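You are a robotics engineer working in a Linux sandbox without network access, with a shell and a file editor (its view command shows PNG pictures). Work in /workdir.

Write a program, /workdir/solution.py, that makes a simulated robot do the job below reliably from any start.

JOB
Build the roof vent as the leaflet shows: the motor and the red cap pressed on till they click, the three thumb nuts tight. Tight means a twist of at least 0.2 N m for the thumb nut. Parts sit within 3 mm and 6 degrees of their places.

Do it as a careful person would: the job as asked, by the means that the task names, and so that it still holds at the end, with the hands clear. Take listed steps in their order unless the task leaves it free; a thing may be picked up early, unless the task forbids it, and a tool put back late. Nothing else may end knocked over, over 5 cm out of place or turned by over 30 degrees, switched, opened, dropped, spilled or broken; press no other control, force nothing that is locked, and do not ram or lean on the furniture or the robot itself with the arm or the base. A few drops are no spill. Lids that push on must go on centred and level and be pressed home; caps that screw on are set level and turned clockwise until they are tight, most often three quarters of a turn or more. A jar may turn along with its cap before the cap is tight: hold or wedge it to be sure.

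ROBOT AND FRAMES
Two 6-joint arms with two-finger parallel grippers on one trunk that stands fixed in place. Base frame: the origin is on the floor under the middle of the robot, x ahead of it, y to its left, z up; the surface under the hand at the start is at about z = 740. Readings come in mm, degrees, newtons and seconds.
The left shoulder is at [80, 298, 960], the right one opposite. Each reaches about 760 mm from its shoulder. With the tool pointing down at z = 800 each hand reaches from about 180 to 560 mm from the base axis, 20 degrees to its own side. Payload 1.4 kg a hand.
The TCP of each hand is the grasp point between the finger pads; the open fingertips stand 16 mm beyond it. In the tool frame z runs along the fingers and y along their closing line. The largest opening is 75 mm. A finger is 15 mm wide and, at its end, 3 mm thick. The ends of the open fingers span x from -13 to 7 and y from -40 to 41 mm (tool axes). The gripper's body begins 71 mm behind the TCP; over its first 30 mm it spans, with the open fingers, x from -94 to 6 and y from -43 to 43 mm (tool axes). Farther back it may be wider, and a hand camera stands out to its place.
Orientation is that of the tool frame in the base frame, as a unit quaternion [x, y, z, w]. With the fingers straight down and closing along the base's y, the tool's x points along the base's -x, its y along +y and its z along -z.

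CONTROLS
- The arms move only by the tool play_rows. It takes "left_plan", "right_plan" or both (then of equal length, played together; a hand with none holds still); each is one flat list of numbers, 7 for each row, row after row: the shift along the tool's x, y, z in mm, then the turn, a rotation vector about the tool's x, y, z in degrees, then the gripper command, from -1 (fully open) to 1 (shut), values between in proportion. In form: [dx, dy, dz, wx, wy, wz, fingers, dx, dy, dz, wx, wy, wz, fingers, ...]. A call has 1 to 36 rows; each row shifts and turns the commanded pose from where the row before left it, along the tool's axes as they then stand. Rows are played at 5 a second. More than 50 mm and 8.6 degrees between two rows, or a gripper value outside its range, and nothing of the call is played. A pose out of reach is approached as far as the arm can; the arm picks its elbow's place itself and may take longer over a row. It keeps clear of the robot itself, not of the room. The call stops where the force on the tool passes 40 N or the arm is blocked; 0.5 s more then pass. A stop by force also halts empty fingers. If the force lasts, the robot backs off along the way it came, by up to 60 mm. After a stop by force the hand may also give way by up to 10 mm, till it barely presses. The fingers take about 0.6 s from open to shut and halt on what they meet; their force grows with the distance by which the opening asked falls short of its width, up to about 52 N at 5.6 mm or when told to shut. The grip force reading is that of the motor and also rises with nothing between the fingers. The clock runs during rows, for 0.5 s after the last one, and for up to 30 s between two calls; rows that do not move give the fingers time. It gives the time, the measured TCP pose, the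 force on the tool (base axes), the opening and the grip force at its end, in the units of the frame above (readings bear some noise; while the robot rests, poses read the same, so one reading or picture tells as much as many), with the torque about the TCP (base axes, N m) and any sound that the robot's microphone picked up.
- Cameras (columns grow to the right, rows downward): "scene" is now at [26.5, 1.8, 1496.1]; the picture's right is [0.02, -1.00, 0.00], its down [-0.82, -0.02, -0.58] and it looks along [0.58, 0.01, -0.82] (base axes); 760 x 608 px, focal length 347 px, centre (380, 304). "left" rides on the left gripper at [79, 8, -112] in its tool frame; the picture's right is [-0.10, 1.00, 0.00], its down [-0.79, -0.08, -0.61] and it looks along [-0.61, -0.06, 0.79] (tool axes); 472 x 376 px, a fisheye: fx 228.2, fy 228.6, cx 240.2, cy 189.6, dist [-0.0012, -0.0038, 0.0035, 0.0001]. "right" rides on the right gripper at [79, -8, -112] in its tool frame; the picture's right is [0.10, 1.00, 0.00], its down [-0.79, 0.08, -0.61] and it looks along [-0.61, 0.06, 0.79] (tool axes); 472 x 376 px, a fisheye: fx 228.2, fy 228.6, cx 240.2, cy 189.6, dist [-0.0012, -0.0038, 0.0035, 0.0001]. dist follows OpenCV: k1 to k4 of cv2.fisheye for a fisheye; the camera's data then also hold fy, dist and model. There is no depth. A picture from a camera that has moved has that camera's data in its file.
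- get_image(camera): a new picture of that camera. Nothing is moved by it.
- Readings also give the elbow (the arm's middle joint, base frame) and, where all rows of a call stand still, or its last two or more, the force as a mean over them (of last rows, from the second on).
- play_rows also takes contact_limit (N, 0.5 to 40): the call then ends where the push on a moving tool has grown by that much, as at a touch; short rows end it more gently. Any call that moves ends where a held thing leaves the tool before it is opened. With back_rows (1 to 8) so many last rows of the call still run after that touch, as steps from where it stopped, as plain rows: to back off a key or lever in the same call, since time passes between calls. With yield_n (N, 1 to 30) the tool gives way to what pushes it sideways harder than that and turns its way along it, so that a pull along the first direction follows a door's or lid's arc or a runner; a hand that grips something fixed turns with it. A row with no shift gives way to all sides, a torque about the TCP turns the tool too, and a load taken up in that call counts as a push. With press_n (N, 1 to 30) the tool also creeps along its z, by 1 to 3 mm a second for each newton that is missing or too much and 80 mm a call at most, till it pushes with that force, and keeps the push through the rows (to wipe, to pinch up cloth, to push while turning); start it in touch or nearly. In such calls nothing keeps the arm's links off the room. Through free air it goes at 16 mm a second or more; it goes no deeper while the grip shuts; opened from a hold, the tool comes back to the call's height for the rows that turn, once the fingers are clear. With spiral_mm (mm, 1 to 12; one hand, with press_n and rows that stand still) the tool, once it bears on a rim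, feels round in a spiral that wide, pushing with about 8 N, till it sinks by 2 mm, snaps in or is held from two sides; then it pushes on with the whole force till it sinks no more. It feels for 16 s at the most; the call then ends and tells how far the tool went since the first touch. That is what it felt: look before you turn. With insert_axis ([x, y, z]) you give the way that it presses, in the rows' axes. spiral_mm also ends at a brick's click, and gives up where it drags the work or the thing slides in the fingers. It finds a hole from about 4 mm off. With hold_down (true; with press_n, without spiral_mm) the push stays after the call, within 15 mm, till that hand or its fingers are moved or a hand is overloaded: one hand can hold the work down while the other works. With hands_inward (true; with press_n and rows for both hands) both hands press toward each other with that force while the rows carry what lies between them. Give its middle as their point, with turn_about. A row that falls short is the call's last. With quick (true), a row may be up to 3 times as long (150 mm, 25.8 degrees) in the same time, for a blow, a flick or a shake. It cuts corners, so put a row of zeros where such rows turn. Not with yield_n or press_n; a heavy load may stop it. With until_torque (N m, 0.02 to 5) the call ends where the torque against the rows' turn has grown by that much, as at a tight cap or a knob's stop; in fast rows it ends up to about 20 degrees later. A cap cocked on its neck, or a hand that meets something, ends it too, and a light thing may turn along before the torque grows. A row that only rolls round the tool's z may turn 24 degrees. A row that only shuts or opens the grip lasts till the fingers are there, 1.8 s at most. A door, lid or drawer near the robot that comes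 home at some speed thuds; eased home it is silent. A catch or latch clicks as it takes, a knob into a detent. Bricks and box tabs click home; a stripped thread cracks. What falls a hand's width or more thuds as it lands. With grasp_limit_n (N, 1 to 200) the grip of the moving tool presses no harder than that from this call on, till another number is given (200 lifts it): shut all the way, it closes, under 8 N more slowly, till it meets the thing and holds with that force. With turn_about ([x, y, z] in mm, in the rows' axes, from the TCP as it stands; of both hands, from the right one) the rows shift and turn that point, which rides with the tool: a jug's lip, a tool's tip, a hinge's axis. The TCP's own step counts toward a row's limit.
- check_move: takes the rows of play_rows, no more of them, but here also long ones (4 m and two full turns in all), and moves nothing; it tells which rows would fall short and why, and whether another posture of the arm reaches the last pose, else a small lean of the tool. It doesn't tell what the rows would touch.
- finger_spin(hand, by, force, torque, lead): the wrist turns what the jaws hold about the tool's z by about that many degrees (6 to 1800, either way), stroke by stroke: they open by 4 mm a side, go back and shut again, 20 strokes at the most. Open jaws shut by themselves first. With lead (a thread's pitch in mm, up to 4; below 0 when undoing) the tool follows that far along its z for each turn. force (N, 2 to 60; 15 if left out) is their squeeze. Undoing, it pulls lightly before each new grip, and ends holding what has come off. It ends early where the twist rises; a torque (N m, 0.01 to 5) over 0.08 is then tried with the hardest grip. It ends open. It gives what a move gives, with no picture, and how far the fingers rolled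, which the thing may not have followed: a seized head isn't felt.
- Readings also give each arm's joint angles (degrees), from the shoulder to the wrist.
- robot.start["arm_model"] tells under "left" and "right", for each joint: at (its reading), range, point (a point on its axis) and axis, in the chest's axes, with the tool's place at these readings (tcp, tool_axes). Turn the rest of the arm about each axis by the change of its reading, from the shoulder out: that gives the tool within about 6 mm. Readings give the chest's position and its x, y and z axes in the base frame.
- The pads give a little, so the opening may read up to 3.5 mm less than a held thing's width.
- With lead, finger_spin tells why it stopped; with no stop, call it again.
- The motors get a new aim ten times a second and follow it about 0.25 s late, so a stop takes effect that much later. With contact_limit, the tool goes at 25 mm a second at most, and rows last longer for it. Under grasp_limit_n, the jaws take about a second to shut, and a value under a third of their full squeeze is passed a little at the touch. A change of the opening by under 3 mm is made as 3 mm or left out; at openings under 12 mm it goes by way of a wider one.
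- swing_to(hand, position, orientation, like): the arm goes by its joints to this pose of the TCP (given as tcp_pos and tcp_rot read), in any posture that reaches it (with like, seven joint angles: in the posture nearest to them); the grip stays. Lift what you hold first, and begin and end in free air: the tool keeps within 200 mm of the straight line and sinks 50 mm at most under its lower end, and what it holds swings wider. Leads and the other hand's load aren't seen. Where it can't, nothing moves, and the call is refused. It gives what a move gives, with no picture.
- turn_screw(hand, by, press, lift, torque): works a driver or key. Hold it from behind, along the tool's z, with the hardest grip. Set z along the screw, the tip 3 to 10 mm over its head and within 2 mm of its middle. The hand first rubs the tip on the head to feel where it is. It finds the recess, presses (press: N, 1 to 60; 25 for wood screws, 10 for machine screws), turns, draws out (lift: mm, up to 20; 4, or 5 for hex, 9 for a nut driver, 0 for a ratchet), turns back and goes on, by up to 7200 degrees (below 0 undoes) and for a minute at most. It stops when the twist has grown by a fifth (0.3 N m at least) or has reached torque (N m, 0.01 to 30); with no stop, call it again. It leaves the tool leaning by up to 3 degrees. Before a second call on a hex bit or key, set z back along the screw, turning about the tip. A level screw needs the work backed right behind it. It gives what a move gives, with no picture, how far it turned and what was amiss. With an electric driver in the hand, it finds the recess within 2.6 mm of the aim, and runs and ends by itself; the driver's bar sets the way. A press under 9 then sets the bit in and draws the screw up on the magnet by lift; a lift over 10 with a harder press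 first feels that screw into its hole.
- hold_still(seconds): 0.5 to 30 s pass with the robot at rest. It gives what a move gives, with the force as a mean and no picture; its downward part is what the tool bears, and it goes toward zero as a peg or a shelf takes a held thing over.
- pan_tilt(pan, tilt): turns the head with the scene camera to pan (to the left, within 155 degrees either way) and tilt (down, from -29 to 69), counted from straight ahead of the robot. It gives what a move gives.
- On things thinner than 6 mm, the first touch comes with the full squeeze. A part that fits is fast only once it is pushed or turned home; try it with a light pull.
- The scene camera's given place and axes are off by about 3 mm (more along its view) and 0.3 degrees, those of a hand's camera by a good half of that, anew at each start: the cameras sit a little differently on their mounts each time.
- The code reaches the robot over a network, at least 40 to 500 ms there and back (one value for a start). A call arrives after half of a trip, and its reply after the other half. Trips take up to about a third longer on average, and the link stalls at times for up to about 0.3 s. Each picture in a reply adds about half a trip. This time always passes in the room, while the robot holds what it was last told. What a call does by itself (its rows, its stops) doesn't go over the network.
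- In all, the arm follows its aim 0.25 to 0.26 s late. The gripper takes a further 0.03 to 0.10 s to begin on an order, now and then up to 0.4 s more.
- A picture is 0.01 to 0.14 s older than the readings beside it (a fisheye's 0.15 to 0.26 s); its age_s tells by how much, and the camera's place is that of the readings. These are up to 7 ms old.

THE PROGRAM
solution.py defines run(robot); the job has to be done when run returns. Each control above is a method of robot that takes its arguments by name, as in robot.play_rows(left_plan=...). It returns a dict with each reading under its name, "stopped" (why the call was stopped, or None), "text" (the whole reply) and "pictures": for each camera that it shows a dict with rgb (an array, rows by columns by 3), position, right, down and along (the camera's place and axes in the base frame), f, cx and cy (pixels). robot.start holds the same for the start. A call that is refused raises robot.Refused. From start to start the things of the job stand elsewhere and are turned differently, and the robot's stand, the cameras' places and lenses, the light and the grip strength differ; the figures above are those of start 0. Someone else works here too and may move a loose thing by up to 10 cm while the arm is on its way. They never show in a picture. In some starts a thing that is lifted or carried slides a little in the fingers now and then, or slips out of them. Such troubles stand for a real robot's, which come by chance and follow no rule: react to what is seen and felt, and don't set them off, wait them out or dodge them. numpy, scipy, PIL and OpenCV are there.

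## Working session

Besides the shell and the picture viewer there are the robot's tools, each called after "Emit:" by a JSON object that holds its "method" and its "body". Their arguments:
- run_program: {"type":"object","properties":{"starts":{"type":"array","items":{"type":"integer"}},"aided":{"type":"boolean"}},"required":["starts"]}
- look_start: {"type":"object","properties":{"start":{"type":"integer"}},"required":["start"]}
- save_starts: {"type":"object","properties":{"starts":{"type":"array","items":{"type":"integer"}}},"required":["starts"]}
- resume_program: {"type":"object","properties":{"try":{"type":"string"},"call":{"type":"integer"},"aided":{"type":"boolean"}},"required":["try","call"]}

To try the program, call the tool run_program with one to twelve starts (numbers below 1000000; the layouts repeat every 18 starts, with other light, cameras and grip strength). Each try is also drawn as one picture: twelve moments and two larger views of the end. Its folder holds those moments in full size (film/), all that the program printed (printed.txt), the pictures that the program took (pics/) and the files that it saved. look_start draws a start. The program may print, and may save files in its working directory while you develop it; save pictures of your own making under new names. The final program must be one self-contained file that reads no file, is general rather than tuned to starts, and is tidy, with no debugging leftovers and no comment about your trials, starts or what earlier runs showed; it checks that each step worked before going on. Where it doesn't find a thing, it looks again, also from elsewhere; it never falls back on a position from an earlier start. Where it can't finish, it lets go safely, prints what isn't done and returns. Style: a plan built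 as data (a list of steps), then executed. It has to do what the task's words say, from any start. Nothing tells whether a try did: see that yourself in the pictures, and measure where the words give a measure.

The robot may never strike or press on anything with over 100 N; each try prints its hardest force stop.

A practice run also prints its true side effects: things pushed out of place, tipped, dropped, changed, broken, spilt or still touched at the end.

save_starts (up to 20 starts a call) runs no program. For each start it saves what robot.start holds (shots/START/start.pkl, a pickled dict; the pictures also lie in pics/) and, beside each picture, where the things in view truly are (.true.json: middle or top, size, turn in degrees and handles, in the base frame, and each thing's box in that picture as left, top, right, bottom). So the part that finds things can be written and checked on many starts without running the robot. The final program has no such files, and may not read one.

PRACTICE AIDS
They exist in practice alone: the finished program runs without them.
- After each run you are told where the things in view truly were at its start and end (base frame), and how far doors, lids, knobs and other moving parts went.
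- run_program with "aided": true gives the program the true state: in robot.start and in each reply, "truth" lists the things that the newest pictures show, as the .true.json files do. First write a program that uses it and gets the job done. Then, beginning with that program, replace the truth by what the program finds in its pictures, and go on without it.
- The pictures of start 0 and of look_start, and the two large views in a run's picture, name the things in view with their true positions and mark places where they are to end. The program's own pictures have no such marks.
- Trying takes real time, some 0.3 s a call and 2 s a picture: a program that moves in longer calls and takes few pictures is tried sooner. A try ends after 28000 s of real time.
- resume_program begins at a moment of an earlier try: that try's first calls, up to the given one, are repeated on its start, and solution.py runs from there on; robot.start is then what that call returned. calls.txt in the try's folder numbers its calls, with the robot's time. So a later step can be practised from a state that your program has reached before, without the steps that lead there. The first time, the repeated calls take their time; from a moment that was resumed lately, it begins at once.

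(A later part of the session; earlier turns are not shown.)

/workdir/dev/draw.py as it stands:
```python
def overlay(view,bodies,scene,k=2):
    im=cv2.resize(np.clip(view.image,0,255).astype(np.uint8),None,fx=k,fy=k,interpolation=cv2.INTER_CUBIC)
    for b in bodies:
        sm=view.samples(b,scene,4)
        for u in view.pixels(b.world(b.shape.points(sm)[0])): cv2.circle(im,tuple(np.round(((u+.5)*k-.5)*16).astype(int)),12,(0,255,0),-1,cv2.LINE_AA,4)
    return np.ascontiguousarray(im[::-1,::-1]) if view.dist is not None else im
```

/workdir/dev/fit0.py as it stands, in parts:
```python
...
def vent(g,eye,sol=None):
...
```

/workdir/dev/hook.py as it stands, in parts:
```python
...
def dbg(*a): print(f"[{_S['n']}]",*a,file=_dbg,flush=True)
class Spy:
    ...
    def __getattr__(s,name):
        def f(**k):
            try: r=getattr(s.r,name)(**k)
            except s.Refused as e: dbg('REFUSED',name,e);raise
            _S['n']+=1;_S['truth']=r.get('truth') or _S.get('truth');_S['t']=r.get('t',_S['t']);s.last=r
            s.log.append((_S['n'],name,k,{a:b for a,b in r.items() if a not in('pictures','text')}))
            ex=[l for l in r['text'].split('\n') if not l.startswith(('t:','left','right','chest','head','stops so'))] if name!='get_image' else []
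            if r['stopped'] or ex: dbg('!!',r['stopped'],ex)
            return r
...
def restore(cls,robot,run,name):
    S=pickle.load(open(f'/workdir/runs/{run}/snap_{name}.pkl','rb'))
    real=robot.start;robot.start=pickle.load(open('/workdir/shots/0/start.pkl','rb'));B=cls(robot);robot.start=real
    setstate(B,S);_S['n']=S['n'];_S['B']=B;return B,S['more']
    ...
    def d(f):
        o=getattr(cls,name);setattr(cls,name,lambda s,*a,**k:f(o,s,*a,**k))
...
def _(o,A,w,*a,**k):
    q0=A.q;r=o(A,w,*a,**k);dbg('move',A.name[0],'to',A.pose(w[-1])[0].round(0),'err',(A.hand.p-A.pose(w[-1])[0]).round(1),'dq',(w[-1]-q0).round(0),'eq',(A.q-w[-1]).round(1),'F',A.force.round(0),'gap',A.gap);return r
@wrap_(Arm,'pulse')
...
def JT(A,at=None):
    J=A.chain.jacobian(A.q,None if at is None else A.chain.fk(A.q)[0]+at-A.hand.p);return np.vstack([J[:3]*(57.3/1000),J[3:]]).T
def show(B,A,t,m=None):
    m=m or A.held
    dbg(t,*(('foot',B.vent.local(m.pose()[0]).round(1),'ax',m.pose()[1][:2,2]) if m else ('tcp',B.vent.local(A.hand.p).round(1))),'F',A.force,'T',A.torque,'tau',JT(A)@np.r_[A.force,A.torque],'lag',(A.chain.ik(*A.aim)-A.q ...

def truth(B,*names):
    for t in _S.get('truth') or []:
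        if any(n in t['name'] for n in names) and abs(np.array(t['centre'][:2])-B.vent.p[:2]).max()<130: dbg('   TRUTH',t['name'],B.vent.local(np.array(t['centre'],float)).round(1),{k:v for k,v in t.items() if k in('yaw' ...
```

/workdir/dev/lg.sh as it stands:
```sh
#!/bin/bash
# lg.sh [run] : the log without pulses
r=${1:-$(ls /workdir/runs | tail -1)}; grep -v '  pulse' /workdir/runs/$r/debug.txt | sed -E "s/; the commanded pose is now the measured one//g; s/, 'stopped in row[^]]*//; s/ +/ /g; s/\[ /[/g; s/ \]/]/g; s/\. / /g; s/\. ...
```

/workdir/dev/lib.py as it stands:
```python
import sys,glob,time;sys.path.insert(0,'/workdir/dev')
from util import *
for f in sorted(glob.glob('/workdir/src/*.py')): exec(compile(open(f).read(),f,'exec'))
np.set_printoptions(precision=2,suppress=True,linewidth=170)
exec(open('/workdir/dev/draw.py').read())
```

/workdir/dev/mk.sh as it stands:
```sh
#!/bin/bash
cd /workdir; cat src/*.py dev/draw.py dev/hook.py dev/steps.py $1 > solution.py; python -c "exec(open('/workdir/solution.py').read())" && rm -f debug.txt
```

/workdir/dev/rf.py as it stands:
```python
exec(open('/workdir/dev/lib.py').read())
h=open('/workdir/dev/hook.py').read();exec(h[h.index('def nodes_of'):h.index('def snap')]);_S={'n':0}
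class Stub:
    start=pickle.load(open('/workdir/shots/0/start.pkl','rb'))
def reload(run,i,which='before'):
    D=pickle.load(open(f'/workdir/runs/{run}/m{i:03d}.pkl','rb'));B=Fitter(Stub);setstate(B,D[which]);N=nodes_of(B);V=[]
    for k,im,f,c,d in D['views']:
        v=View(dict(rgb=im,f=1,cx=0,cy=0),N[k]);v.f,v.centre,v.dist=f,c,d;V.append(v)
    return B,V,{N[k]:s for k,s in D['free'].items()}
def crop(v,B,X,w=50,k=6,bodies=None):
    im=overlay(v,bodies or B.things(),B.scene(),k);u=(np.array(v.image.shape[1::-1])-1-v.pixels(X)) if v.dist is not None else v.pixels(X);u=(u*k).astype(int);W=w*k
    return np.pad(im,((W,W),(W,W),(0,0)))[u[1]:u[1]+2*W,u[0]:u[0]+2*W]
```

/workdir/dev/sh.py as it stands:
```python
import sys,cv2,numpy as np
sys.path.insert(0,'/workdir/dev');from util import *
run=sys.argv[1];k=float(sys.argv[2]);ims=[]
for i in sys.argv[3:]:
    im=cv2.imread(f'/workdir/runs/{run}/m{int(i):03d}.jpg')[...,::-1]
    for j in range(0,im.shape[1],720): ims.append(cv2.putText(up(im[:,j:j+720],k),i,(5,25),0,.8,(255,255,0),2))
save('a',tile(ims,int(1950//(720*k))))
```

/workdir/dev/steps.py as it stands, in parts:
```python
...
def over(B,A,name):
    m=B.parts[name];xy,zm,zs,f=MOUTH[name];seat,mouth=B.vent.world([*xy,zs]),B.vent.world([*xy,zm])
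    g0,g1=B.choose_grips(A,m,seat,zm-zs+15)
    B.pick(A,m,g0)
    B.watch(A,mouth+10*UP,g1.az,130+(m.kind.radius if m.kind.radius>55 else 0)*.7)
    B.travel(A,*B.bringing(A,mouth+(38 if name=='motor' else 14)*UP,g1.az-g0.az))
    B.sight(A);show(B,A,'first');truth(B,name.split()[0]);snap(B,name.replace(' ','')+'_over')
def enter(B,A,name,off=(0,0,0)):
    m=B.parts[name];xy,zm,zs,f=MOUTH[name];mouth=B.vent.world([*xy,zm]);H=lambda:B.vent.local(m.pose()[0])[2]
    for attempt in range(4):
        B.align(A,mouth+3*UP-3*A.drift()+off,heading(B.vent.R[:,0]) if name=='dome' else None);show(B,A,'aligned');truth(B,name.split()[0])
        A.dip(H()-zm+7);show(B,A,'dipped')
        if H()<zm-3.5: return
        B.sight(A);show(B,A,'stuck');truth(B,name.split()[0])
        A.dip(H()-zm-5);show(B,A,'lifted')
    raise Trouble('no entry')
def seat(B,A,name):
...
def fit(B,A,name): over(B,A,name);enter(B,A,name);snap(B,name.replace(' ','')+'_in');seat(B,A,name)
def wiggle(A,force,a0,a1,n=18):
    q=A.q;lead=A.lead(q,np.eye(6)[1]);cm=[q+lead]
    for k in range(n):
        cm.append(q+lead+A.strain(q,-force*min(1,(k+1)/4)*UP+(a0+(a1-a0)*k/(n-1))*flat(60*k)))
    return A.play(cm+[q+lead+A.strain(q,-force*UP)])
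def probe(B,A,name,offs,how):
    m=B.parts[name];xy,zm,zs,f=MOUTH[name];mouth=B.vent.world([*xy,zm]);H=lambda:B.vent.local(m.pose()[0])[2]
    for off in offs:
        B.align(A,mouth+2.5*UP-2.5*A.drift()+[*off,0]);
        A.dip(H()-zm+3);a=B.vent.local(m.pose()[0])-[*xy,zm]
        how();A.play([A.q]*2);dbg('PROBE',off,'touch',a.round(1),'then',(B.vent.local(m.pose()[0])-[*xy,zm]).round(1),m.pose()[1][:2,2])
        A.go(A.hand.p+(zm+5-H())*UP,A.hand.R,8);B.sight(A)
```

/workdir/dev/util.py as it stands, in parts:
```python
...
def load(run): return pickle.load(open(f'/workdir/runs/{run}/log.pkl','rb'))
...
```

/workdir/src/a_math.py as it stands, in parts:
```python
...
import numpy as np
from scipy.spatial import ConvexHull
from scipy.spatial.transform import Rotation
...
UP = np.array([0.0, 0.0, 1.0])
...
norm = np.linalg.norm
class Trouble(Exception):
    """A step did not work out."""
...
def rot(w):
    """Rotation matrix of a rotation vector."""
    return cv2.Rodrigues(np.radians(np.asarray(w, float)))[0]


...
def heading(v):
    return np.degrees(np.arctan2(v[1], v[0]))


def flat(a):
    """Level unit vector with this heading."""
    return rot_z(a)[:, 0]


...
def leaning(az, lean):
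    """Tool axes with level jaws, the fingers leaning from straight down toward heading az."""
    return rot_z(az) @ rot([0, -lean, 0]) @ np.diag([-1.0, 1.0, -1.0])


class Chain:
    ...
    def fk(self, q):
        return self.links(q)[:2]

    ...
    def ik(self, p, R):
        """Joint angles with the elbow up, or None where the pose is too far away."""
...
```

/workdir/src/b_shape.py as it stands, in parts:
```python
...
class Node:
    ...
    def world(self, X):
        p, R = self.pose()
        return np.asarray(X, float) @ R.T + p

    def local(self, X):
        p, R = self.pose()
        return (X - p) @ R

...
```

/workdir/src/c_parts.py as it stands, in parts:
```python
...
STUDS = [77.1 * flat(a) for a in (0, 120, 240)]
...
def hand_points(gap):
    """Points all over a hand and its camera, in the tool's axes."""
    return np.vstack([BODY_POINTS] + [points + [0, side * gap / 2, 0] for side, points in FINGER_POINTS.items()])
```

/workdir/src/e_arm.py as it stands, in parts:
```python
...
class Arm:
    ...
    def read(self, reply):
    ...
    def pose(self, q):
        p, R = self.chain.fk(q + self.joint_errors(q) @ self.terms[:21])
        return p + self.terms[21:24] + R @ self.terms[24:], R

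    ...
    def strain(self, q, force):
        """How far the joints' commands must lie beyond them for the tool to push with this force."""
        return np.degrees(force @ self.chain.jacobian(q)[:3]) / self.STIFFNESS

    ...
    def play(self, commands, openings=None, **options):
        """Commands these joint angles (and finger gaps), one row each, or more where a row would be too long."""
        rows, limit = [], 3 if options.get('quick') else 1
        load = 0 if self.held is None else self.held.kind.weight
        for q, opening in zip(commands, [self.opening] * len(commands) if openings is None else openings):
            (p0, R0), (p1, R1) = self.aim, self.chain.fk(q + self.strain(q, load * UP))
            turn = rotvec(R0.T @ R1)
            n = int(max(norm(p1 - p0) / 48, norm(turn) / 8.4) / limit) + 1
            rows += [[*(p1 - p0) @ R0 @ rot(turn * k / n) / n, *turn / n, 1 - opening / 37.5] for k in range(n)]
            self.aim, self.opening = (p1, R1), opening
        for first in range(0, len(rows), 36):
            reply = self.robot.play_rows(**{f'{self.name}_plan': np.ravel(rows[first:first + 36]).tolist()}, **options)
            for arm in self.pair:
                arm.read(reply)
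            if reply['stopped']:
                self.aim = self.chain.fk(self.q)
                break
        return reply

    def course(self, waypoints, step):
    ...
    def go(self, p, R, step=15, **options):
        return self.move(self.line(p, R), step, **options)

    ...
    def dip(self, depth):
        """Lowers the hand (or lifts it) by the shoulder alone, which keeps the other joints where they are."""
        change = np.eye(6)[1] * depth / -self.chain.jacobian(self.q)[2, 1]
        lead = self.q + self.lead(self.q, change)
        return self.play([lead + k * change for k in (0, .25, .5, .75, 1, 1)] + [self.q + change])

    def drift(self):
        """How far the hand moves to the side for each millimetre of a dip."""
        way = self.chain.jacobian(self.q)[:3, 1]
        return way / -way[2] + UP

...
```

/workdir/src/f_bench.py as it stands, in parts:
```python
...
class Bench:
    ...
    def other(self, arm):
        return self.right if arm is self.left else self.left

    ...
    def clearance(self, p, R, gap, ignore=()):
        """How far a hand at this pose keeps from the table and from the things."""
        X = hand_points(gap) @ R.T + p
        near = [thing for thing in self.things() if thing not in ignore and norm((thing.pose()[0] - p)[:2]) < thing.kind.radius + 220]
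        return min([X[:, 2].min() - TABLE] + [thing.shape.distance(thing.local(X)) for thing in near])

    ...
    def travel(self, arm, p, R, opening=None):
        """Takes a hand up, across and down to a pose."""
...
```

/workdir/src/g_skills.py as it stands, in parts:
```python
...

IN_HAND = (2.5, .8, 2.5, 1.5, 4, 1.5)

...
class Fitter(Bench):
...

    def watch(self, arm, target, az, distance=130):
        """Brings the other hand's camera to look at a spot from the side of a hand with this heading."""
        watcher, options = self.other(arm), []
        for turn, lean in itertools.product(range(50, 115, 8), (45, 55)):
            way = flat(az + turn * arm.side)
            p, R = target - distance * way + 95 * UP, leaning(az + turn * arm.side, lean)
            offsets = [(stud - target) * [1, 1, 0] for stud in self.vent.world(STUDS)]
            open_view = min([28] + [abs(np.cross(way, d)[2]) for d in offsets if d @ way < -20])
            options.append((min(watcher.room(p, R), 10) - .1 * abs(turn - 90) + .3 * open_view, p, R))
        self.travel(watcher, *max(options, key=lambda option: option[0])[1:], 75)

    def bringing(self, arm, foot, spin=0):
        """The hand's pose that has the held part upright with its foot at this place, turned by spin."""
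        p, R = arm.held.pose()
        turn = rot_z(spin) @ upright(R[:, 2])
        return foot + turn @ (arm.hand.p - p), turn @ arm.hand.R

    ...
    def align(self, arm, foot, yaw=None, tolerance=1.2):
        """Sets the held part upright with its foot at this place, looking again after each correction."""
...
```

```bash
cd /workdir && python - <<'E'
p='dev/steps.py';s=open(p).read()
s=s.replace("""        B.align(A,mouth+3*UP-3*A.drift()+off,heading(B.vent.R[:,0]) if name=='dome' else None);show(B,A,'aligned');truth(B,name.split()[0])
        A.dip(H()-zm+7);show(B,A,'dipped')
""","""        B.align(A,mouth+2.5*UP-2.5*A.drift()+off,heading(B.vent.R[:,0]) if name=='dome' else None);show(B,A,'aligned');truth(B,name.split()[0])
        A.dip(H()-zm+3);show(B,A,'dipped')
        if H()>zm-3.5: wiggle(A,3,1.5,3.5);show(B,A,'wiggled')
""").replace("A.dip(H()-zm-5);show","A.go(A.hand.p+(zm+5-H())*UP,A.hand.R,8);show")
s=s.replace("+[q+lead+A.strain(q,-force*UP)])","+[q+lead+A.strain(q,-force*UP)]*2)")
open(p,'w').write(s)
p='dev/hook.py';s=open(p).read()
s=s.replace(""",'F',A.force,'T',A.torque,'tau',JT(A)@np.r_[A.force,A.torque],'lag',(A.chain.ik(*A.aim)-A.q).round(1))""",""",'F',A.force.round(0),'gap',A.gap)""")
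open(p,'w').write(s)
E
cat > dev/x5.py <<'E'
@guarded
def run(robot):
    B,_=restore(Fitter,robot,'013_start0','motor_over');L,R=B.arms
    enter(B,L,'motor');seat(B,L,'motor')
    over(B,L,'wheel')
    probe(B,L,'wheel',[(0,0),(0,1.5),(-1.5,0)],lambda:wiggle(L,3,1.5,3.5))
    enter(B,L,'wheel');seat(B,L,'wheel')
    fit(B,L,'cap')
E
dev/mk.sh dev/x5.py
```

```text
(no output)
```

Emit:
{"method": "resume_program", "body": {"try": "013_start0", "call": 28, "aided": true}}

```text
start 0: the program ran to its end; ended at 239 s after 109 calls; force stops 0; side effects: vent fan is still touched; picture: runs/015_start0/film.png
truly, at the start (base frame, mm): fan wheel middle [627.0, 190.0, 752.0], turned -73.0 degrees; fly screen middle [667.0, 397.0, 764.0], turned -61.0 degrees; vent dome middle [559.0, -236.0, 768.0], turned -93.0 degrees; spacer sleeve middle [479.0, 293.0, 777.0], turned -80.0 degrees; spacer sleeve middle [488.0, 244.0, 777.0], turned -80.0 degrees; spacer sleeve middle [496.0, 195.0, 777.0], turned -80.0 degrees; fan motor middle [467.0, 344.0, 786.0], turned -80.0 degrees; shaft cap middle [411.0, 334.0, 761.0], turned -80.0 degrees; thumb nut middle [424.0, 284.0, 759.0], turned -80.0 degrees; thumb nut middle [432.0, 235.0, 759.0], turned -80.0 degrees; thumb nut middle [441.0, 185.0, 759.0], turned -80.0 degrees; parts board middle [456.0, 264.0, 752.0], turned -80.0 degrees
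truly, at the end (base frame, mm): fan wheel middle [555.0, -32.0, 857.0], turned -93.0 degrees; fly screen middle [667.0, 397.0, 764.0], turned -61.0 degrees; vent dome middle [559.0, -236.0, 768.0], turned -93.0 degrees; spacer sleeve middle [479.0, 293.0, 777.0], turned -80.0 degrees; spacer sleeve middle [488.0, 244.0, 777.0], turned -80.0 degrees; spacer sleeve middle [496.0, 195.0, 777.0], turned -80.0 degrees; fan motor middle [579.0, 0.0, 796.0], turned -117.0 degrees; shaft cap middle [411.0, 334.0, 761.0], turned -80.0 degrees; thumb nut middle [424.0, 284.0, 759.0], turned -80.0 degrees; thumb nut middle [432.0, 235.0, 759.0], turned -80.0 degrees; thumb nut middle [441.0, 185.0, 759.0], turned -80.0 degrees; leaflet middle [864.0, -22.0, 873.0], turned -77.0 degrees; parts board middle [456.0, 264.0, 752.0], turned -80.0 degrees
^^^^^^^^^^^^^^^^^^^^^^
  File "solution.py", line 1026, in align
    arm.go(p + 3 * UP, R)
    ~~~~~~^^^^^^^^^^^^^^^
  File "solution.py", line 728, in go
    return self.move(self.line(p, R), step, **options)
                     ~~~~~~~~~^^^^^^
  File "solution.py", line 724, in line
    raise Trouble(f'the {self.name} arm cannot reach there')
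<run_path>.Trouble: the left arm cannot reach there
```

```bash
cd /workdir && dev/lg.sh | grep -vE '\] (trim|move|M[0-9])' | cut -c1-200
```

```text
[33] aligned foot [0.9 1.2 35.4] ax [-0 0] F [-1 0 -1] gap 30.9
[33] TRUTH fan motor [-3.4 -6.7 76] {'yaw': -117.0, 'tilt': 2, 'foot_top_z': [774.0, 858.0]}
[34] dipped foot [0.4 1.1 33.5] ax [0 -0] F [-2 1 -1] gap 30.9
[35] wiggled foot [-1.1 0.9 22.9] ax [0.01 -0] F [-0 0 1] gap 30.9
[36] lowered foot [0 -0.3 16.7] ax [0 0] F [-3 1 -0] gap 30.9
[37] pushed 12 foot [0.5 -0.1 17] ax [0 0] F [-1 1 2] gap 30.9
[38] !! None ['heard: snap']
[38] pushed 17 foot [-0.2 0.5 15.8] ax [0 -0] F [1 -1 2] gap 31.1
[38] {'heard': 'snap'}
[39] jaws (48,) gap 48.1 grip 0.1 F [0 -1 0]
[42] placed motor [-0.32 -0.31 15.56] [-0 0]
[42] TRUTH fan motor [-5.4 -7.7 56] {'yaw': -117.0, 'tilt': 0, 'foot_top_z': [754.0, 838.0]}
[42] SNAP motor t 103.7
[42] grips [(-46, 35, 1), (-29, 35, 1)]
[49] jaws (0, 40, 7) gap 27.1 grip 36.0 F [1 1 0]
[54] first foot [-6.6 -3.5 108.3] ax [0.01 0] F [4 -3 0] gap 27.1
[54] TRUTH fan wheel [-12.4 -10.7 120] {'yaw': -54.0, 'tilt': 1, 'foot_top_z': [847.0, 873.0]}
[54] SNAP wheel_over t 127.9
[62] PROBE (0, 0) touch [-1.3 1.1 -1] then [-3.2 -3.1 -11.4] [-0 -0.02]
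[112] PROBE (0, 1.5) touch [-17.1 -19.1 -5.3] then [-18.4 -24.8 -8] [0.04 0.06]
[137] Traceback (most recent call last):
 File "solution.py", line 1116, in run
 try: f(R)
 ~^^^
 File "solution.py", line 1179, in run
 probe(B,L,'wheel',[(0,0),(0,1.5),(-1.5,0)],lambda:wiggle(L,3,1.5,3.5))
 ~~~~~^^^^^^^^^^^^^^^^^^^^^^^^^^^^^^^^^^^^^^^^^^^^^^^^^^^^^^^^^^^^^^^^^
 File "solution.py", line 1170, in probe
 B.align(A,mouth+2.5*UP-2.5*A.drift()+[*off,0]);
 ~~~~~~~^^^^^^^^^^^^^^^^^^^^^^^^^^^^^^^^^^^^^^^
 File "solution.py", line 1026, in align
 arm.go(p + 3 * UP, R)
 ~~~~~~^^^^^^^^^^^^^^^
 File "solution.py", line 728, in go
 return self.move(self.line(p, R), step, **options)
 ~~~~~~~~~^^^^^^
 File "solution.py", line 724, in line
 raise Trouble(f'the {self.name} arm cannot reach there')
<run_path>.Trouble: the left arm cannot reach there

[137] END robot t 238.3 real 331 cpu 14
```

```bash
cd /workdir && dev/lg.sh | sed -n '/SNAP wheel_over/,$p' | head -24 | cut -c1-200; python dev/sh.py 015_start0 0.9 6 7 8 9 10
```

```text
[54] SNAP wheel_over t 127.9
[57] trim True 3 [-0.1 -0.5 1.4] [0.8 -1.1 1.5]
[59] M6 l[0.5 0.7 0.1][0 -0 0.1] r[-0.1 0.1 -0][-0 -0 -0] wheel[-0 -0.1 0.1][-0.1 0.1 0] 0.48/189 vent 0.87/691
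[62] PROBE (0, 0) touch [-1.3 1.1 -1] then [-3.2 -3.1 -11.4] [-0 -0.02]
[63] move l to [579 5 870] err [-10.2 -7.5 -2.8] dq [-0 -0 -3 3 -0 -0] eq [0.6 0.1 0 1.2 -2 0] F [2 -1 0] gap 27.1
[65] M7 l[1.5 2.1 -0.2][0.1 -0.1 0.3] r[-0.1 -0 -0][-0 0 0] wheel[-0 0.1 -0][-0.2 -0.4 -0.3] 0.46/185 vent 0.88/700
[66] move l to [582 9 871] err [-13.4 -15.9 -2.4] dq [-1 -0 0 -1 -1 -1] eq [1.1 0.2 -0.1 0.8 -3 0.8] F [0 -0 -0] gap 27.1
[74] trim False 8 [-12.8 -15.6 0.2] [-2.4 2.2 -4.5]
[76] M8 l[1.1 1.3 0.4][-0 -0.1 0.1] r[-0.1 -0 -0.1][-0 0 0] wheel[0 -0.1 0.1][-0 0.2 0.1] 0.51/203 vent 0.88/700
[77] move l to [583 10 871] err [-10.4 -13.4 -1.9] dq [-1 -0 0 -1 2 -2] eq [0.8 0.3 -0.3 0.7 -2.6 0.8] F [3 -2 -0] gap 27.1
[85] trim False 8 [-10 -12.9 0.9] [-1.5 1.4 -4.6]
[87] M9 l[0.7 0.8 -0.3][0.1 -0.1 0.1] r[-0.1 -0.1 -0.1][-0 0 0] wheel[0.1 -0 -0.1][-0 0.1 0.1] 0.47/189 vent 0.83/669
[88] move l to [583 10 871] err [-7.7 -13.3 0.9] dq [-1 -0 -0 0 1 -2] eq [1 0 -0.1 0 -1.7 0.5] F [1 -0 -0] gap 27.1
[96] trim False 8 [-10.4 -12.9 -0.2] [-1.6 1.4 -4.6]
[98] M10 l[1 1.2 -0.2][0 -0 0.2] r[-0.2 0.1 -0.1][-0 -0 0] wheel[-0 -0 0.1][0 -0 -0.1] 0.53/209 vent 0.84/665
[99] move l to [583 10 871] err [-11.6 -10.5 0.5] dq [-1 0 -1 1 1 -2] eq [0.8 -0.2 0.1 1.1 -2 0.6] F [2 -1 -1] gap 27.1
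[107] trim False 8 [-7.1 -10.5 0.6] [-1.8 0.5 -4.3]
[109] M11 l[0.5 0.3 0.3][-0.1 -0.1 -0.1] r[-0.1 0 -0.1][-0 0 -0] wheel[0.1 0.1 -0.2][-0.3 0.1 -0.2] 0.49/196 vent 0.86/664
[112] PROBE (0, 1.5) touch [-17.1 -19.1 -5.3] then [-18.4 -24.8 -8] [0.04 0.06]
[113] move l to [565 -14 870] err [-4.1 3 -2.1] dq [-0 -0 -3 3 -0 -0] eq [-0 0.2 -0.4 1.7 0.1 -0] F [3 4 -0] gap 27.1
[115] M12 l[2.3 2.9 -0.4][0.4 -0.2 0.5] r[-0.1 0.1 -0][-0 0 0] wheel[-0.3 0.2 -0.2][0 -0.6 0.1] 0.48/195 vent 0.86/648
[116] move l to [581 8 871] err [-23.5 -19.8 -6.3] dq [-1 1 -3 1 2 -3] eq [1.6 0.5 -0.1 2.1 -4.2 0.9] F [-1 1 -1] gap 27.1
[124] trim False 8 [-30.5 -38.7 9.6] [-6.8 4 -9.9]
[126] M13 l[0.6 -0.1 -0.2][0.1 -0.2 0.1] r[-0 -0.2 -0][-0 0 -0] wheel[-0.1 -0.1 0.3][0.2 0.3 -0.2] 0.50/210 vent 0.89/652
```

View /workdir/v/a.png

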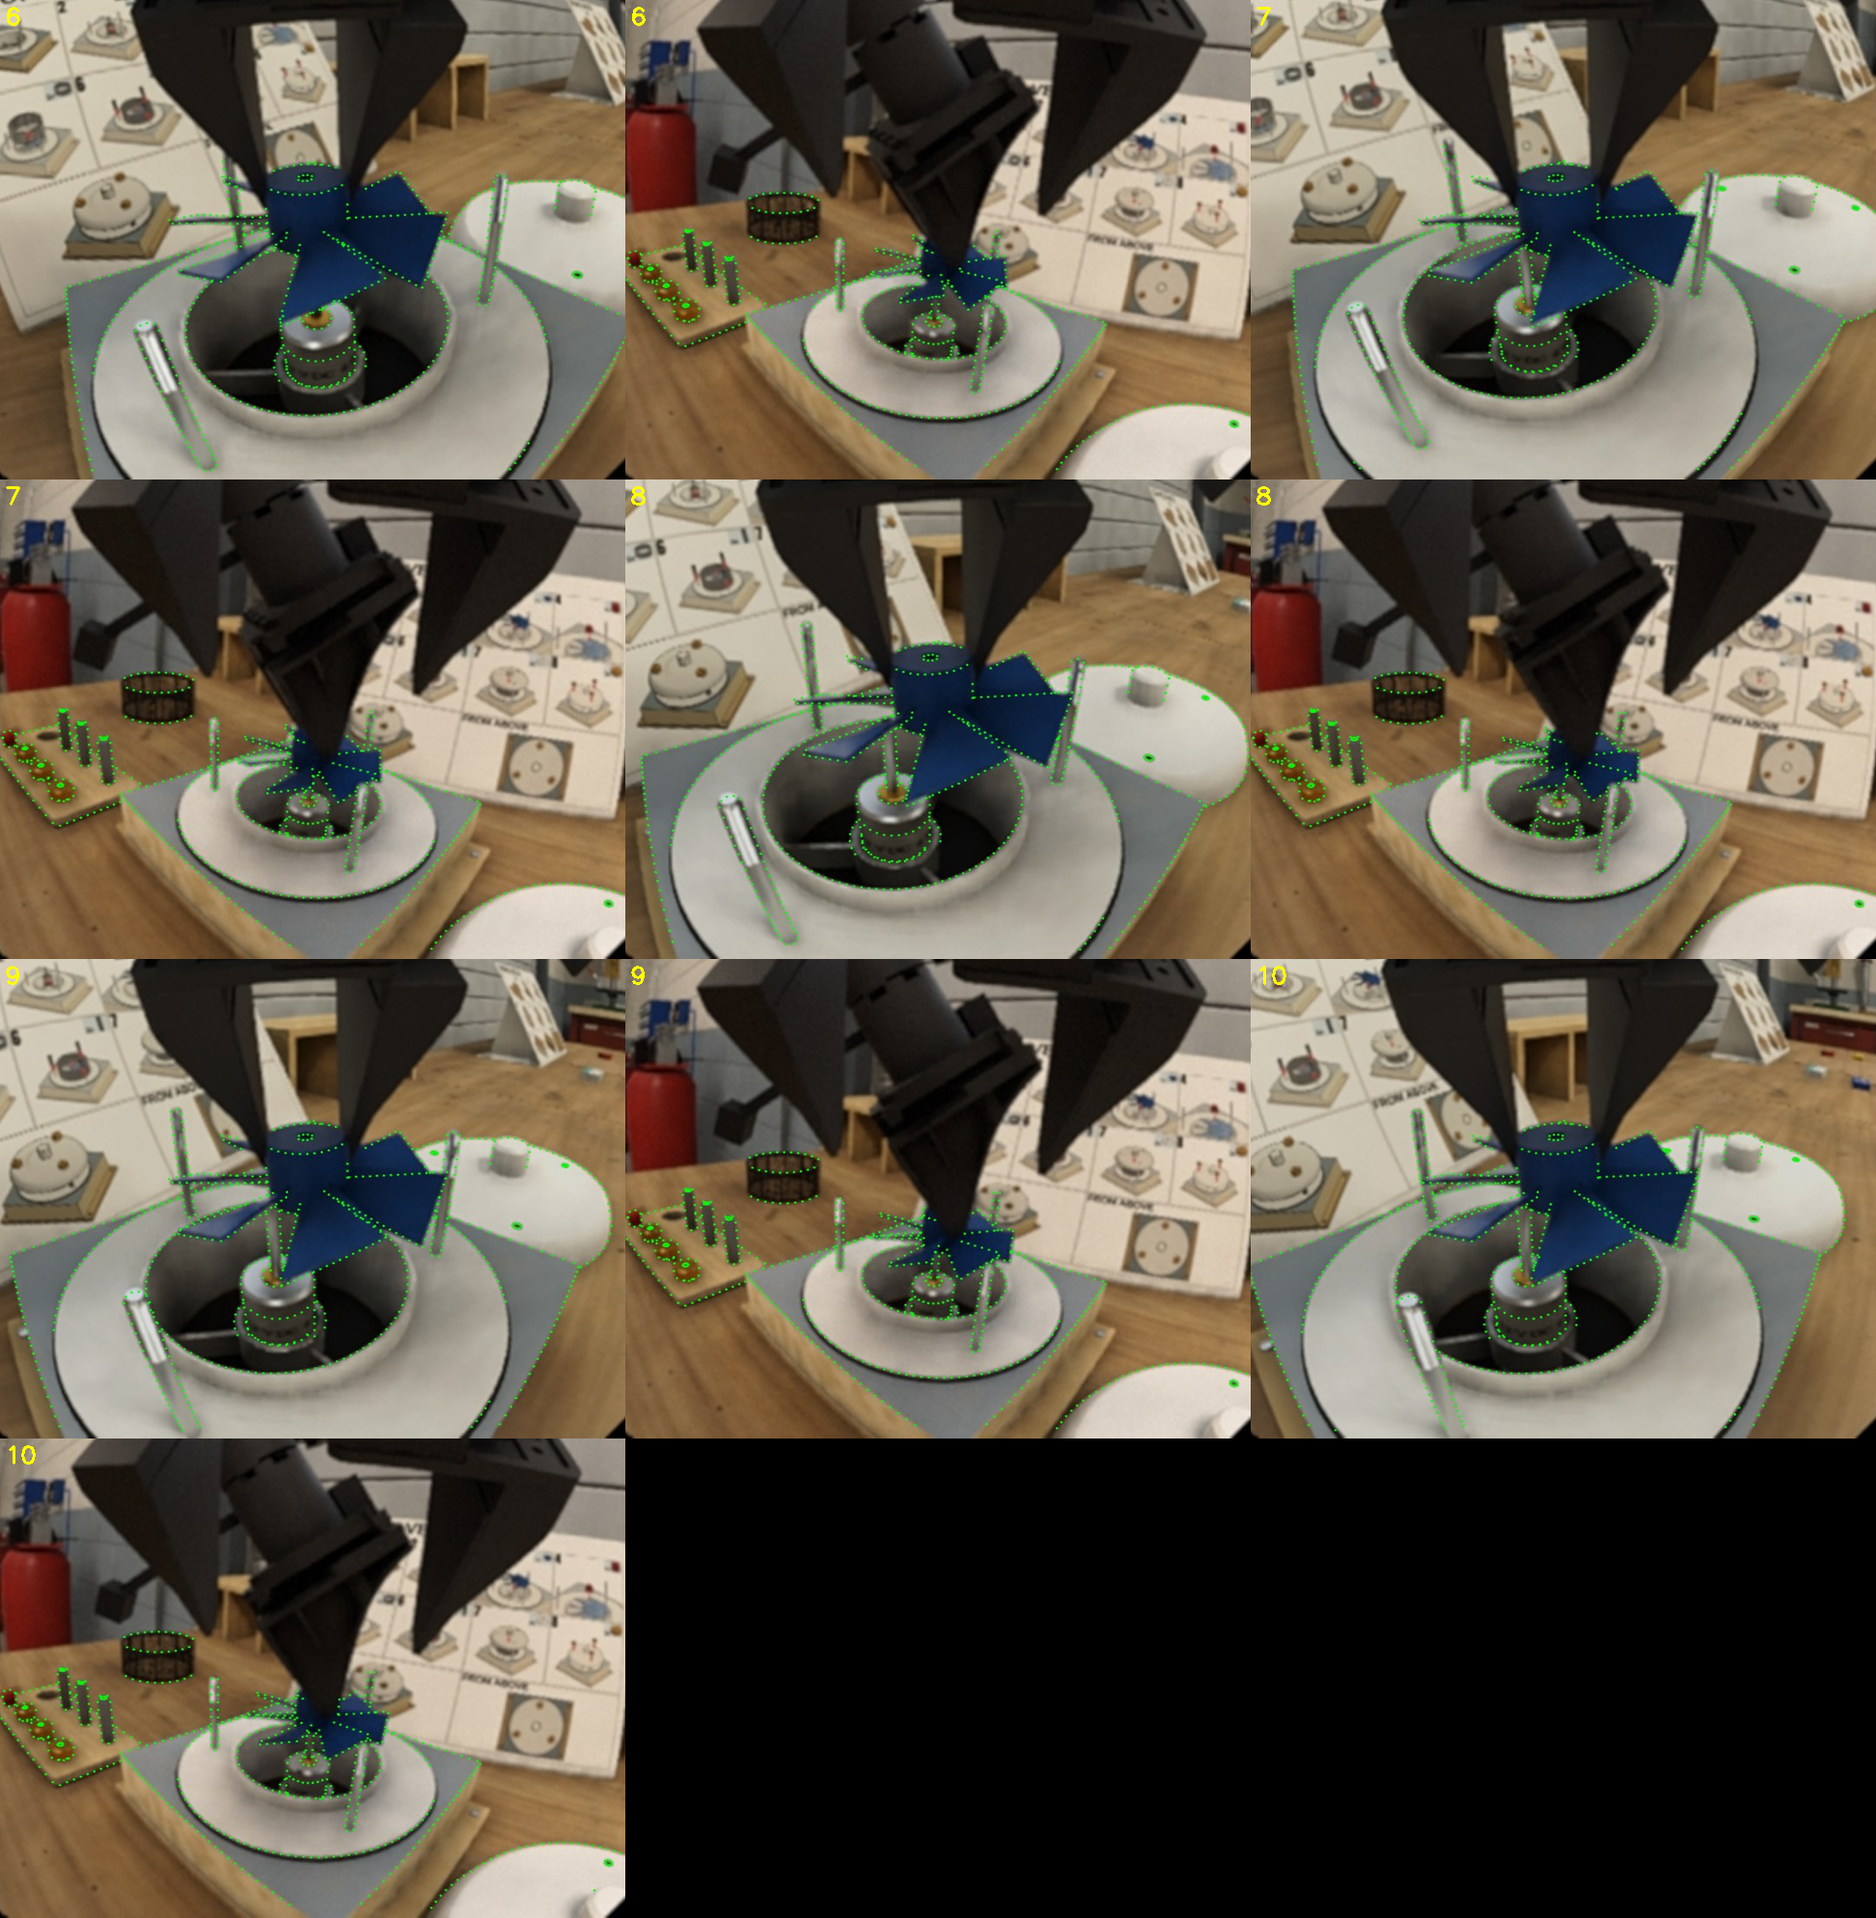

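```bash
cd /workdir && python - <<'E'
import pickle,numpy as np
np.set_printoptions(precision=1,suppress=True,linewidth=170)
L=pickle.load(open('/workdir/runs/015_start0/calls.pkl','rb'));base=set(L[0][3])|{'stopped'};t0=0
for n,name,k,r in L:
    ex={a:b for a,b in r.items() if a not in base}
    if name=='play_rows' and (ex or 59<n<64 or 33<n<37): print(n,len(k.get('left_plan',k.get('right_plan')))//7,round(r['t']-t0,1),ex,r['left_joint angles'],r['left_contact_force'])
    t0=r.get('t',t0)
    if n==61: print(np.reshape(k['left_plan'],(-1,7)))
print(base)
E
dev/lg.sh 014_start0 | grep -E 'move|trim' | cut -c1-130; sed -n 30,36p runs/015_start0/calls.txt | cut -c1-200
```

```text
34 7 3.9 {} [30.4, 62.8, 0.0, 49.8, 33.6, 91.1, 2.4] [-2.5, 1.1, -0.7]
35 21 5.1 {} [30.4, 63.8, 0.0, 50.1, 32.8, 90.9, 2.4] [-0.3, 0.2, 0.8]
36 5 1.8 {} [30.4, 63.9, 0.0, 51.4, 30.8, 90.9, 2.4] [-2.8, 1.1, -0.2]
38 10 2.9 {'heard': 'snap'} [30.4, 64.0, 0.0, 51.5, 30.8, 90.9, 2.1] [1.1, -0.7, 2.4]
39 3 1.4 {'left_mean force': [0.45, -0.14, -0.24], 'right_mean force': [-0.46, -0.32, -0.04]} [30.4, 64.0, 0.0, 51.5, 30.8, 90.9, 2.1] [0.4, -0.6, 0.2]
49 7 2.2 {'left_mean force': [0.02, -0.09, 0.25], 'right_mean force': [-0.45, -0.19, -0.21]} [7.5, 63.1, 0.0, 60.6, 27.2, 69.3, -31.6] [0.6, 0.6, 0.3]
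51 8 2.5 {"right joints allow a turn about the tool's z of": [120.0, -110.0]} [7.5, 60.8, 0.0, 59.5, 30.8, 69.3, -31.6] [0.6, -0.3, 0.0]
60 7 3.8 {} [31.0, 57.6, 0.0, 49.2, 37.7, 93.4, 3.0] [-2.6, 1.0, -0.4]
61 21 4.4 {'left hand out of reach, approached as far as the arm can': 'row 18 (row 18: the arm would meet the other arm; short by 7.0 mm and 1.0 degrees)'} [31.3, 58.8, 0.0, 49.4, 37.0, 93.0, 3.1] [1.6, 1.1, 0.9]
[[ 14.2  -0.   12.   -0.1   2.    0.2   1. ]
 [ -3.7   5.1   2.6  -0.8  -1.   -0.2   1. ]
 [ 14.4   6.9   2.2  -1.1   2.9   0.2   1. ]
 [ 15.8  -5.    1.7   0.7   3.2   0.4   1. ]
 [  6.3 -12.9   1.8   2.    1.1   0.3   1. ]
 [-10.8  -8.3  -0.5   1.4  -2.4   0.    1. ]
 [-12.8   6.1  -0.1  -0.9  -2.7  -0.2   1. ]
 [ -1.1  15.8   0.2  -2.5  -0.2  -0.2   1. ]
 [ 13.1   9.6  -0.1  -1.6   2.9   0.1   1. ]
 [ 14.7  -7.3  -0.9   1.1   3.2   0.4   1. ]
 [  1.2 -17.9  -1.1   2.9   0.2   0.3   1. ]
 [-14.8 -11.1  -0.8   1.8  -3.3   0.1   1. ]
 [-17.2   8.4  -0.4  -1.3  -3.7  -0.3   1. ]
 [ -1.3  21.1   0.1  -3.4  -0.2  -0.3   1. ]
 [ 17.3  12.4  -0.3  -2.    3.8   0.2   1. ]
 [ 18.8  -9.6  -1.4   1.5   4.    0.6   1. ]
 [  1.4 -22.9  -1.6   3.6   0.2   0.4   1. ]
 [-18.8 -13.9  -1.2   2.3  -4.2   0.1   1. ]
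 [-21.6  10.7  -0.7  -1.6  -4.6  -0.3   1. ]
 [ 20.6  14.1  -0.8  -2.3   4.5   0.1   1. ]
 [  0.    0.    0.    0.    0.    0.    1. ]]
62 2 1.2 {} [31.3, 58.7, 0.0, 49.4, 36.9, 92.9, 3.1] [2.9, 1.5, 0.1]
63 6 2.0 {} [31.9, 58.5, 0.0, 46.3, 41.5, 90.9, 3.1] [1.8, -1.0, 0.1]
111 21 4.4 {'left hand out of reach, approached as far as the arm can': 'row 18 (row 18: the arm would meet the other arm; short by 8.0 mm and 2.0 degrees)'} [30.1, 59.9, 0.0, 46.9, 39.7, 75.7, -12.9] [4.9, 3.5, 4.7]
{'left_elbow', 'right_grip_force', 'left_tcp_pos', 'chest position', 't', 'right_torque', 'truth', 'right_tcp_pos', "left joints allow a turn about the tool's z of", 'left_finger_gap', 'left_tcp_rot', 'right_contact_force', 'head pan, tilt', 'right_tcp_rot', 'left_torque', 'left_grip_force', 'chest axes', 'left_contact_force', 'left_joint angles', 'right_elbow', 'right_joint angles', 'right_finger_gap', 'stopped'}
[29] move l to [584 8 820] err [2 -0.2 3.7] dq [0 4 -0 -2 0 -0] eq [-0.1 -0.5 0.4 -0.6 0.1 0.1] F [-0 1 -2] gap 30.9
[30] trim True 1 [0.6 -0 1.7] [-0.4 0 0.7]
[33] trim True 1 [0.4 0.1 2] [-0.5 -0.1 -0.2]
[39] move l to [584 8 820] err [0.4 0.6 -1.1] dq [-0 -1 -2 3 -0 -0] eq [-0.1 -0.2 0.8 -0.8 0 0] F [2 -2 -0] gap 30.9
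[41] trim True 0 [-0.4 -0.7 1.5] [-0 0.4 0]
[47] move l to [583 7 819] err [-0.7 1.1 -0.4] dq [-0 -1 -2 3 -0 -0] eq [-0.1 -0.4 0.9 -0.5 -0.1 -0] F [-2 1 -1] gap 30.9
[52] trim True 3 [0.4 0.3 1.9] [0 0.6 -0]
[58] move l to [583 8 819] err [-0.1 -0.1 -4.4] dq [-0 -0 -1 1 -0 -0] eq [0 0.2 0.6 -0.8 -0 -0] F [1 -0 -2] gap 30.9
[61] trim True 1 [-0.1 -0 1.8] [-0 0.6 0.2]
[67] move l to [584 9 820] err [-1.4 0.2 -3.5] dq [-0 -1 -2 2 -0 -0] eq [0.1 -0.1 1 -0.7 0 -0] F [3 -2 -1] gap 30.9
[70] trim True 1 [-1.1 -0.3 -0.4] [0.4 0.5 -0.6]
[76] move l to [584 9 820] err [0.2 0.3 0.7] dq [-0 -1 -2 2 -0 -0] eq [-0 -0.1 0.1 -0 0 -0] F [-3 2 -2] gap 30.9
[81] trim True 3 [-0.4 -0.5 -1.7] [0.4 1.1 0.3]
[83] trim True 0 [-0 0.7 -1.4] [0.2 0.9 0]
[89] move l to [584 8 819] err [-0.2 0.3 -1.3] dq [-0 -1 -2 2 -0 -0] eq [0 0.3 -0.4 0.4 0.1 0] F [2 -1 -1] gap 30.9
[99] trim False 8 [-1.6 0.8 1.4] [-0.5 0.1 0.3]
[105] move l to [585 9 820] err [0.1 0.6 -0.5] dq [-0 -1 -2 2 -0 -0] eq [-0 -0.1 0.2 -0.2 0 -0] F [5 -3 -0] gap 30.9
30 82.0 s play_rows
31 83.2 s play_rows
32 83.6 s get_image
33 84.0 s get_image
34 87.1 s play_rows
35 92.2 s play_rows
36 94.0 s play_rows
```

```bash
cd /workdir && cat > dev/t12.py <<'E'
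exec(open('/workdir/dev/rf.py').read())
from scipy.spatial import cKDTree
B,V,F=reload('015_start0',6,'after');L,R=B.arms
P=lambda p,Rm,g:hand_points(g)@Rm.T+p
T=cKDTree(P(*R.hand.pose(),75));X=P(*L.hand.pose(),28);d,i=T.query(X);print(d.min(),L.hand.local(X[d.argmin()]),R.hand.local(T.data[i[d.argmin()]]))
rows=np.reshape([k for n,_,k,r in pickle.load(open('runs/015_start0/calls.pkl','rb')) if n==61][0]['left_plan'],(-1,7))
p,Rm=L.hand.pose()
for k,r in enumerate(rows):
    p=p+Rm@r[:3];Rm=Rm@rot(r[3:6]);X=P(p,Rm,28);d,i=T.query(X);print(k+1,(p-L.hand.p).round(),d.min().round(),hand_points(28)[d.argmin()].round(),R.hand.local(T.data[i[d.argmin()]]).round(),norm(p-R.hand.p).round())
E
python dev/t12.py
```

```text
42.209323374488534 [ -21.5  -30.  -220. ] [-94.   65.5 -70. ]
1 [ -4.   2. -18.] 43.0 [ -29.  -30. -220.] [-94.  65. -70.] 157.0
2 [  3.   5. -18.] 45.0 [ -29.  -30. -220.] [-91.  64. -68.] 163.0
3 [ -3.  16. -28.] 49.0 [ -29.  -30. -220.] [-88.  63. -65.] 171.0
4 [-17.  18. -38.] 47.0 [ -36.  -30. -220.] [-88.  63. -65.] 171.0
5 [-27.   9. -43.] 43.0 [ -36.  -30. -220.] [-83.  61. -61.] 164.0
6 [-23.  -3. -38.] 39.0 [ -36.  -30. -220.] [-88.  63. -65.] 156.0
7 [-10.  -3. -31.] 42.0 [ -36.  -30. -220.] [-88.  63. -65.] 159.0
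8 [ -1.  10. -31.] 48.0 [ -36.  -30. -220.] [-88.  63. -65.] 170.0
9 [ -7.  24. -37.] 52.0 [ -29.  -30. -220.] [-83.  61. -61.] 179.0
10 [-21.  24. -44.] 49.0 [ -36.  -30. -220.] [-83.  61. -61.] 176.0
11 [-31.   8. -45.] 42.0 [ -36.  -30. -220.] [-83.  61. -61.] 163.0
12 [-25.  -8. -38.] 37.0 [   6.  -43. -101.] [-2. 40. 16.] 153.0
13 [ -8.  -8. -29.] 41.0 [ -36.  -30. -220.] [-88.  63. -65.] 156.0
14 [  3.  10. -28.] 49.0 [ -29.  -30. -220.] [-88.  63. -65.] 172.0
15 [ -4.  28. -37.] 54.0 [ -29.  -30. -220.] [-83.  61. -61.] 183.0
16 [-23.  28. -46.] 50.0 [ -36.  -30. -220.] [-83.  61. -61.] 179.0
17 [-36.   8. -47.] 41.0 [ -36.  -30. -220.] [-83.  61. -61.] 163.0
18 [-28. -12. -37.] 33.0 [   6.  -43. -101.] [-2. 40. 16.] 149.0
19 [ -7. -12. -27.] 39.0 [ -29.  -30. -220.] [-88.  63. -65.] 154.0
20 [-15.   9. -38.] 45.0 [ -36.  -30. -220.] [-88.  63. -65.] 167.0
21 [-15.   9. -38.] 45.0 [ -36.  -30. -220.] [-88.  63. -65.] 167.0
```

```bash
cd /workdir && python - <<'E'
p='src/g_skills.py';s=open(p).read()
a=s.index('    def watch(');b=s.index('    def bringing(')
s=s[:a]+'''    def watch(self, arm, target, pose):
        """Brings the other hand's camera to look at a spot from the side of a hand that will work there in this pose."""
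        watcher, az, options = self.other(arm), heading(pose[1][:, 1]) - 90, []
        busy = cKDTree(hand_points(50) @ pose[1].T + pose[0])
        offsets = [(stud - target) * [1, 1, 0] for stud in self.vent.world(STUDS)]
        for turn, lean, distance in itertools.product(range(56, 121, 8), (35, 45), range(130, 260, 15)):
            way = flat(az + turn * arm.side)
            p, R = target - distance * way + 75 * UP, leaning(az + turn * arm.side, lean)
            room = watcher.room(p, R)
            if room > 3 and busy.query(hand_points(75) @ R.T + p, distance_upper_bound=ELBOW_ROOM)[0].min() > ELBOW_ROOM:
                open_view = min([28] + [abs(np.cross(way, d)[2]) for d in offsets if d @ way < -20])
                options.append((min(room, 10) - .12 * abs(turn - 90) + .3 * open_view - .1 * distance + .1 * lean, p, R))
        for _, p, R in sorted(options, key=lambda option: -option[0]):
            if self.clearance(p, R, 75) > 15:
                return self.travel(watcher, p, R, 75)
        raise Trouble('the other hand finds no place to look from')

'''+s[b:]
s=s.replace("IN_HAND = (","ELBOW_ROOM = 75\nIN_HAND = (")
open(p,'w').write(s)
p='src/a_math.py';s=open(p).read()
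s=s.replace("import ConvexHull","import ConvexHull, cKDTree");open(p,'w').write(s)
p='src/e_arm.py';s=open(p).read()
s=s.replace('''            if reply['stopped']:
                self.aim = self.chain.fk(self.q)
                break
        return reply
''','''            if not reply['stopped'] and 'out of reach' in reply['text']:
                self.settle(reply)
                reply['stopped'] = 'out of reach'
            if reply['stopped']:
                self.aim = self.chain.fk(self.q)
                break
        return reply

    def settle(self, reply):
        """Makes the pose in this reply the commanded one, after rows that fell short."""
        self.robot.swing_to(hand=self.name, position=reply[f'{self.name}_tcp_pos'], orientation=reply[f'{self.name}_tcp_rot'],
                            like=reply[f'{self.name}_joint angles'])
''')
open(p,'w').write(s)
p='dev/steps.py';s=open(p).read()
s=s.replace("B.watch(A,mouth+10*UP,g1.az,130+(m.kind.radius if m.kind.radius>55 else 0)*.7)","B.watch(A,mouth+10*UP,g1.pose(m.kind,(mouth+seat)/2))")
open(p,'w').write(s)
p='dev/hook.py';s=open(p).read()
s=s.replace("if not l.startswith(('t:','left','right','chest','head','stops so'))]","if 'reach' in l or not l.startswith(('t:','left','right','chest','head','stops so'))]")
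open(p,'w').write(s)
E
cat > dev/x5.py <<'E'
@guarded
def run(robot):
    B,_=restore(Fitter,robot,'015_start0','motor');L,R=B.arms
    over(B,L,'wheel')
    q=L.q;r=L.play([L.q+[1,1,0,1,0,0]]);q1=L.q;L.settle(r);L.read(robot.last);L.aim=L.chain.fk(q1);dbg('settle',L.q-q1,L.force,robot.last['t']-r['t'])
    probe(B,L,'wheel',[(0,1.5),(-1.5,0),(2,-1)],lambda:wiggle(L,3,1.5,3.5))
    enter(B,L,'wheel');seat(B,L,'wheel')
    fit(B,L,'cap')
E
dev/mk.sh dev/x5.py
```

```text
(no output)
```

Emit:
{"method": "resume_program", "body": {"try": "015_start0", "call": 42, "aided": true}}

```text
start 0: the program ran to its end; ended at 268 s after 96 calls; force stops 0; side effects: none; picture: runs/016_start0/film.png
truly, at the start (base frame, mm): fan wheel middle [627.0, 190.0, 752.0], turned -73.0 degrees; fly screen middle [667.0, 397.0, 764.0], turned -61.0 degrees; vent dome middle [559.0, -236.0, 768.0], turned -93.0 degrees; spacer sleeve middle [479.0, 293.0, 777.0], turned -80.0 degrees; spacer sleeve middle [488.0, 244.0, 777.0], turned -80.0 degrees; spacer sleeve middle [496.0, 195.0, 777.0], turned -80.0 degrees; fan motor middle [467.0, 344.0, 786.0], turned -80.0 degrees; shaft cap middle [411.0, 334.0, 761.0], turned -80.0 degrees; thumb nut middle [424.0, 284.0, 759.0], turned -80.0 degrees; thumb nut middle [432.0, 235.0, 759.0], turned -80.0 degrees; thumb nut middle [441.0, 185.0, 759.0], turned -80.0 degrees; parts board middle [456.0, 264.0, 752.0], turned -80.0 degrees
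truly, at the end (base frame, mm): fan wheel middle [578.0, 1.0, 814.0], turned -52.0 degrees; fly screen middle [667.0, 397.0, 764.0], turned -61.0 degrees; vent dome middle [559.0, -236.0, 768.0], turned -93.0 degrees; spacer sleeve middle [479.0, 293.0, 777.0], turned -80.0 degrees; spacer sleeve middle [488.0, 244.0, 777.0], turned -80.0 degrees; spacer sleeve middle [496.0, 195.0, 777.0], turned -80.0 degrees; fan motor middle [579.0, 0.0, 796.0], turned -117.0 degrees; shaft cap middle [579.0, 0.0, 835.0], turned -114.0 degrees; thumb nut middle [424.0, 284.0, 759.0], turned -80.0 degrees; thumb nut middle [432.0, 235.0, 759.0], turned -80.0 degrees; thumb nut middle [441.0, 185.0, 759.0], turned -80.0 degrees; leaflet middle [864.0, -22.0, 873.0], turned -77.0 degrees; parts board middle [456.0, 264.0, 752.0], turned -80.0 degrees
```

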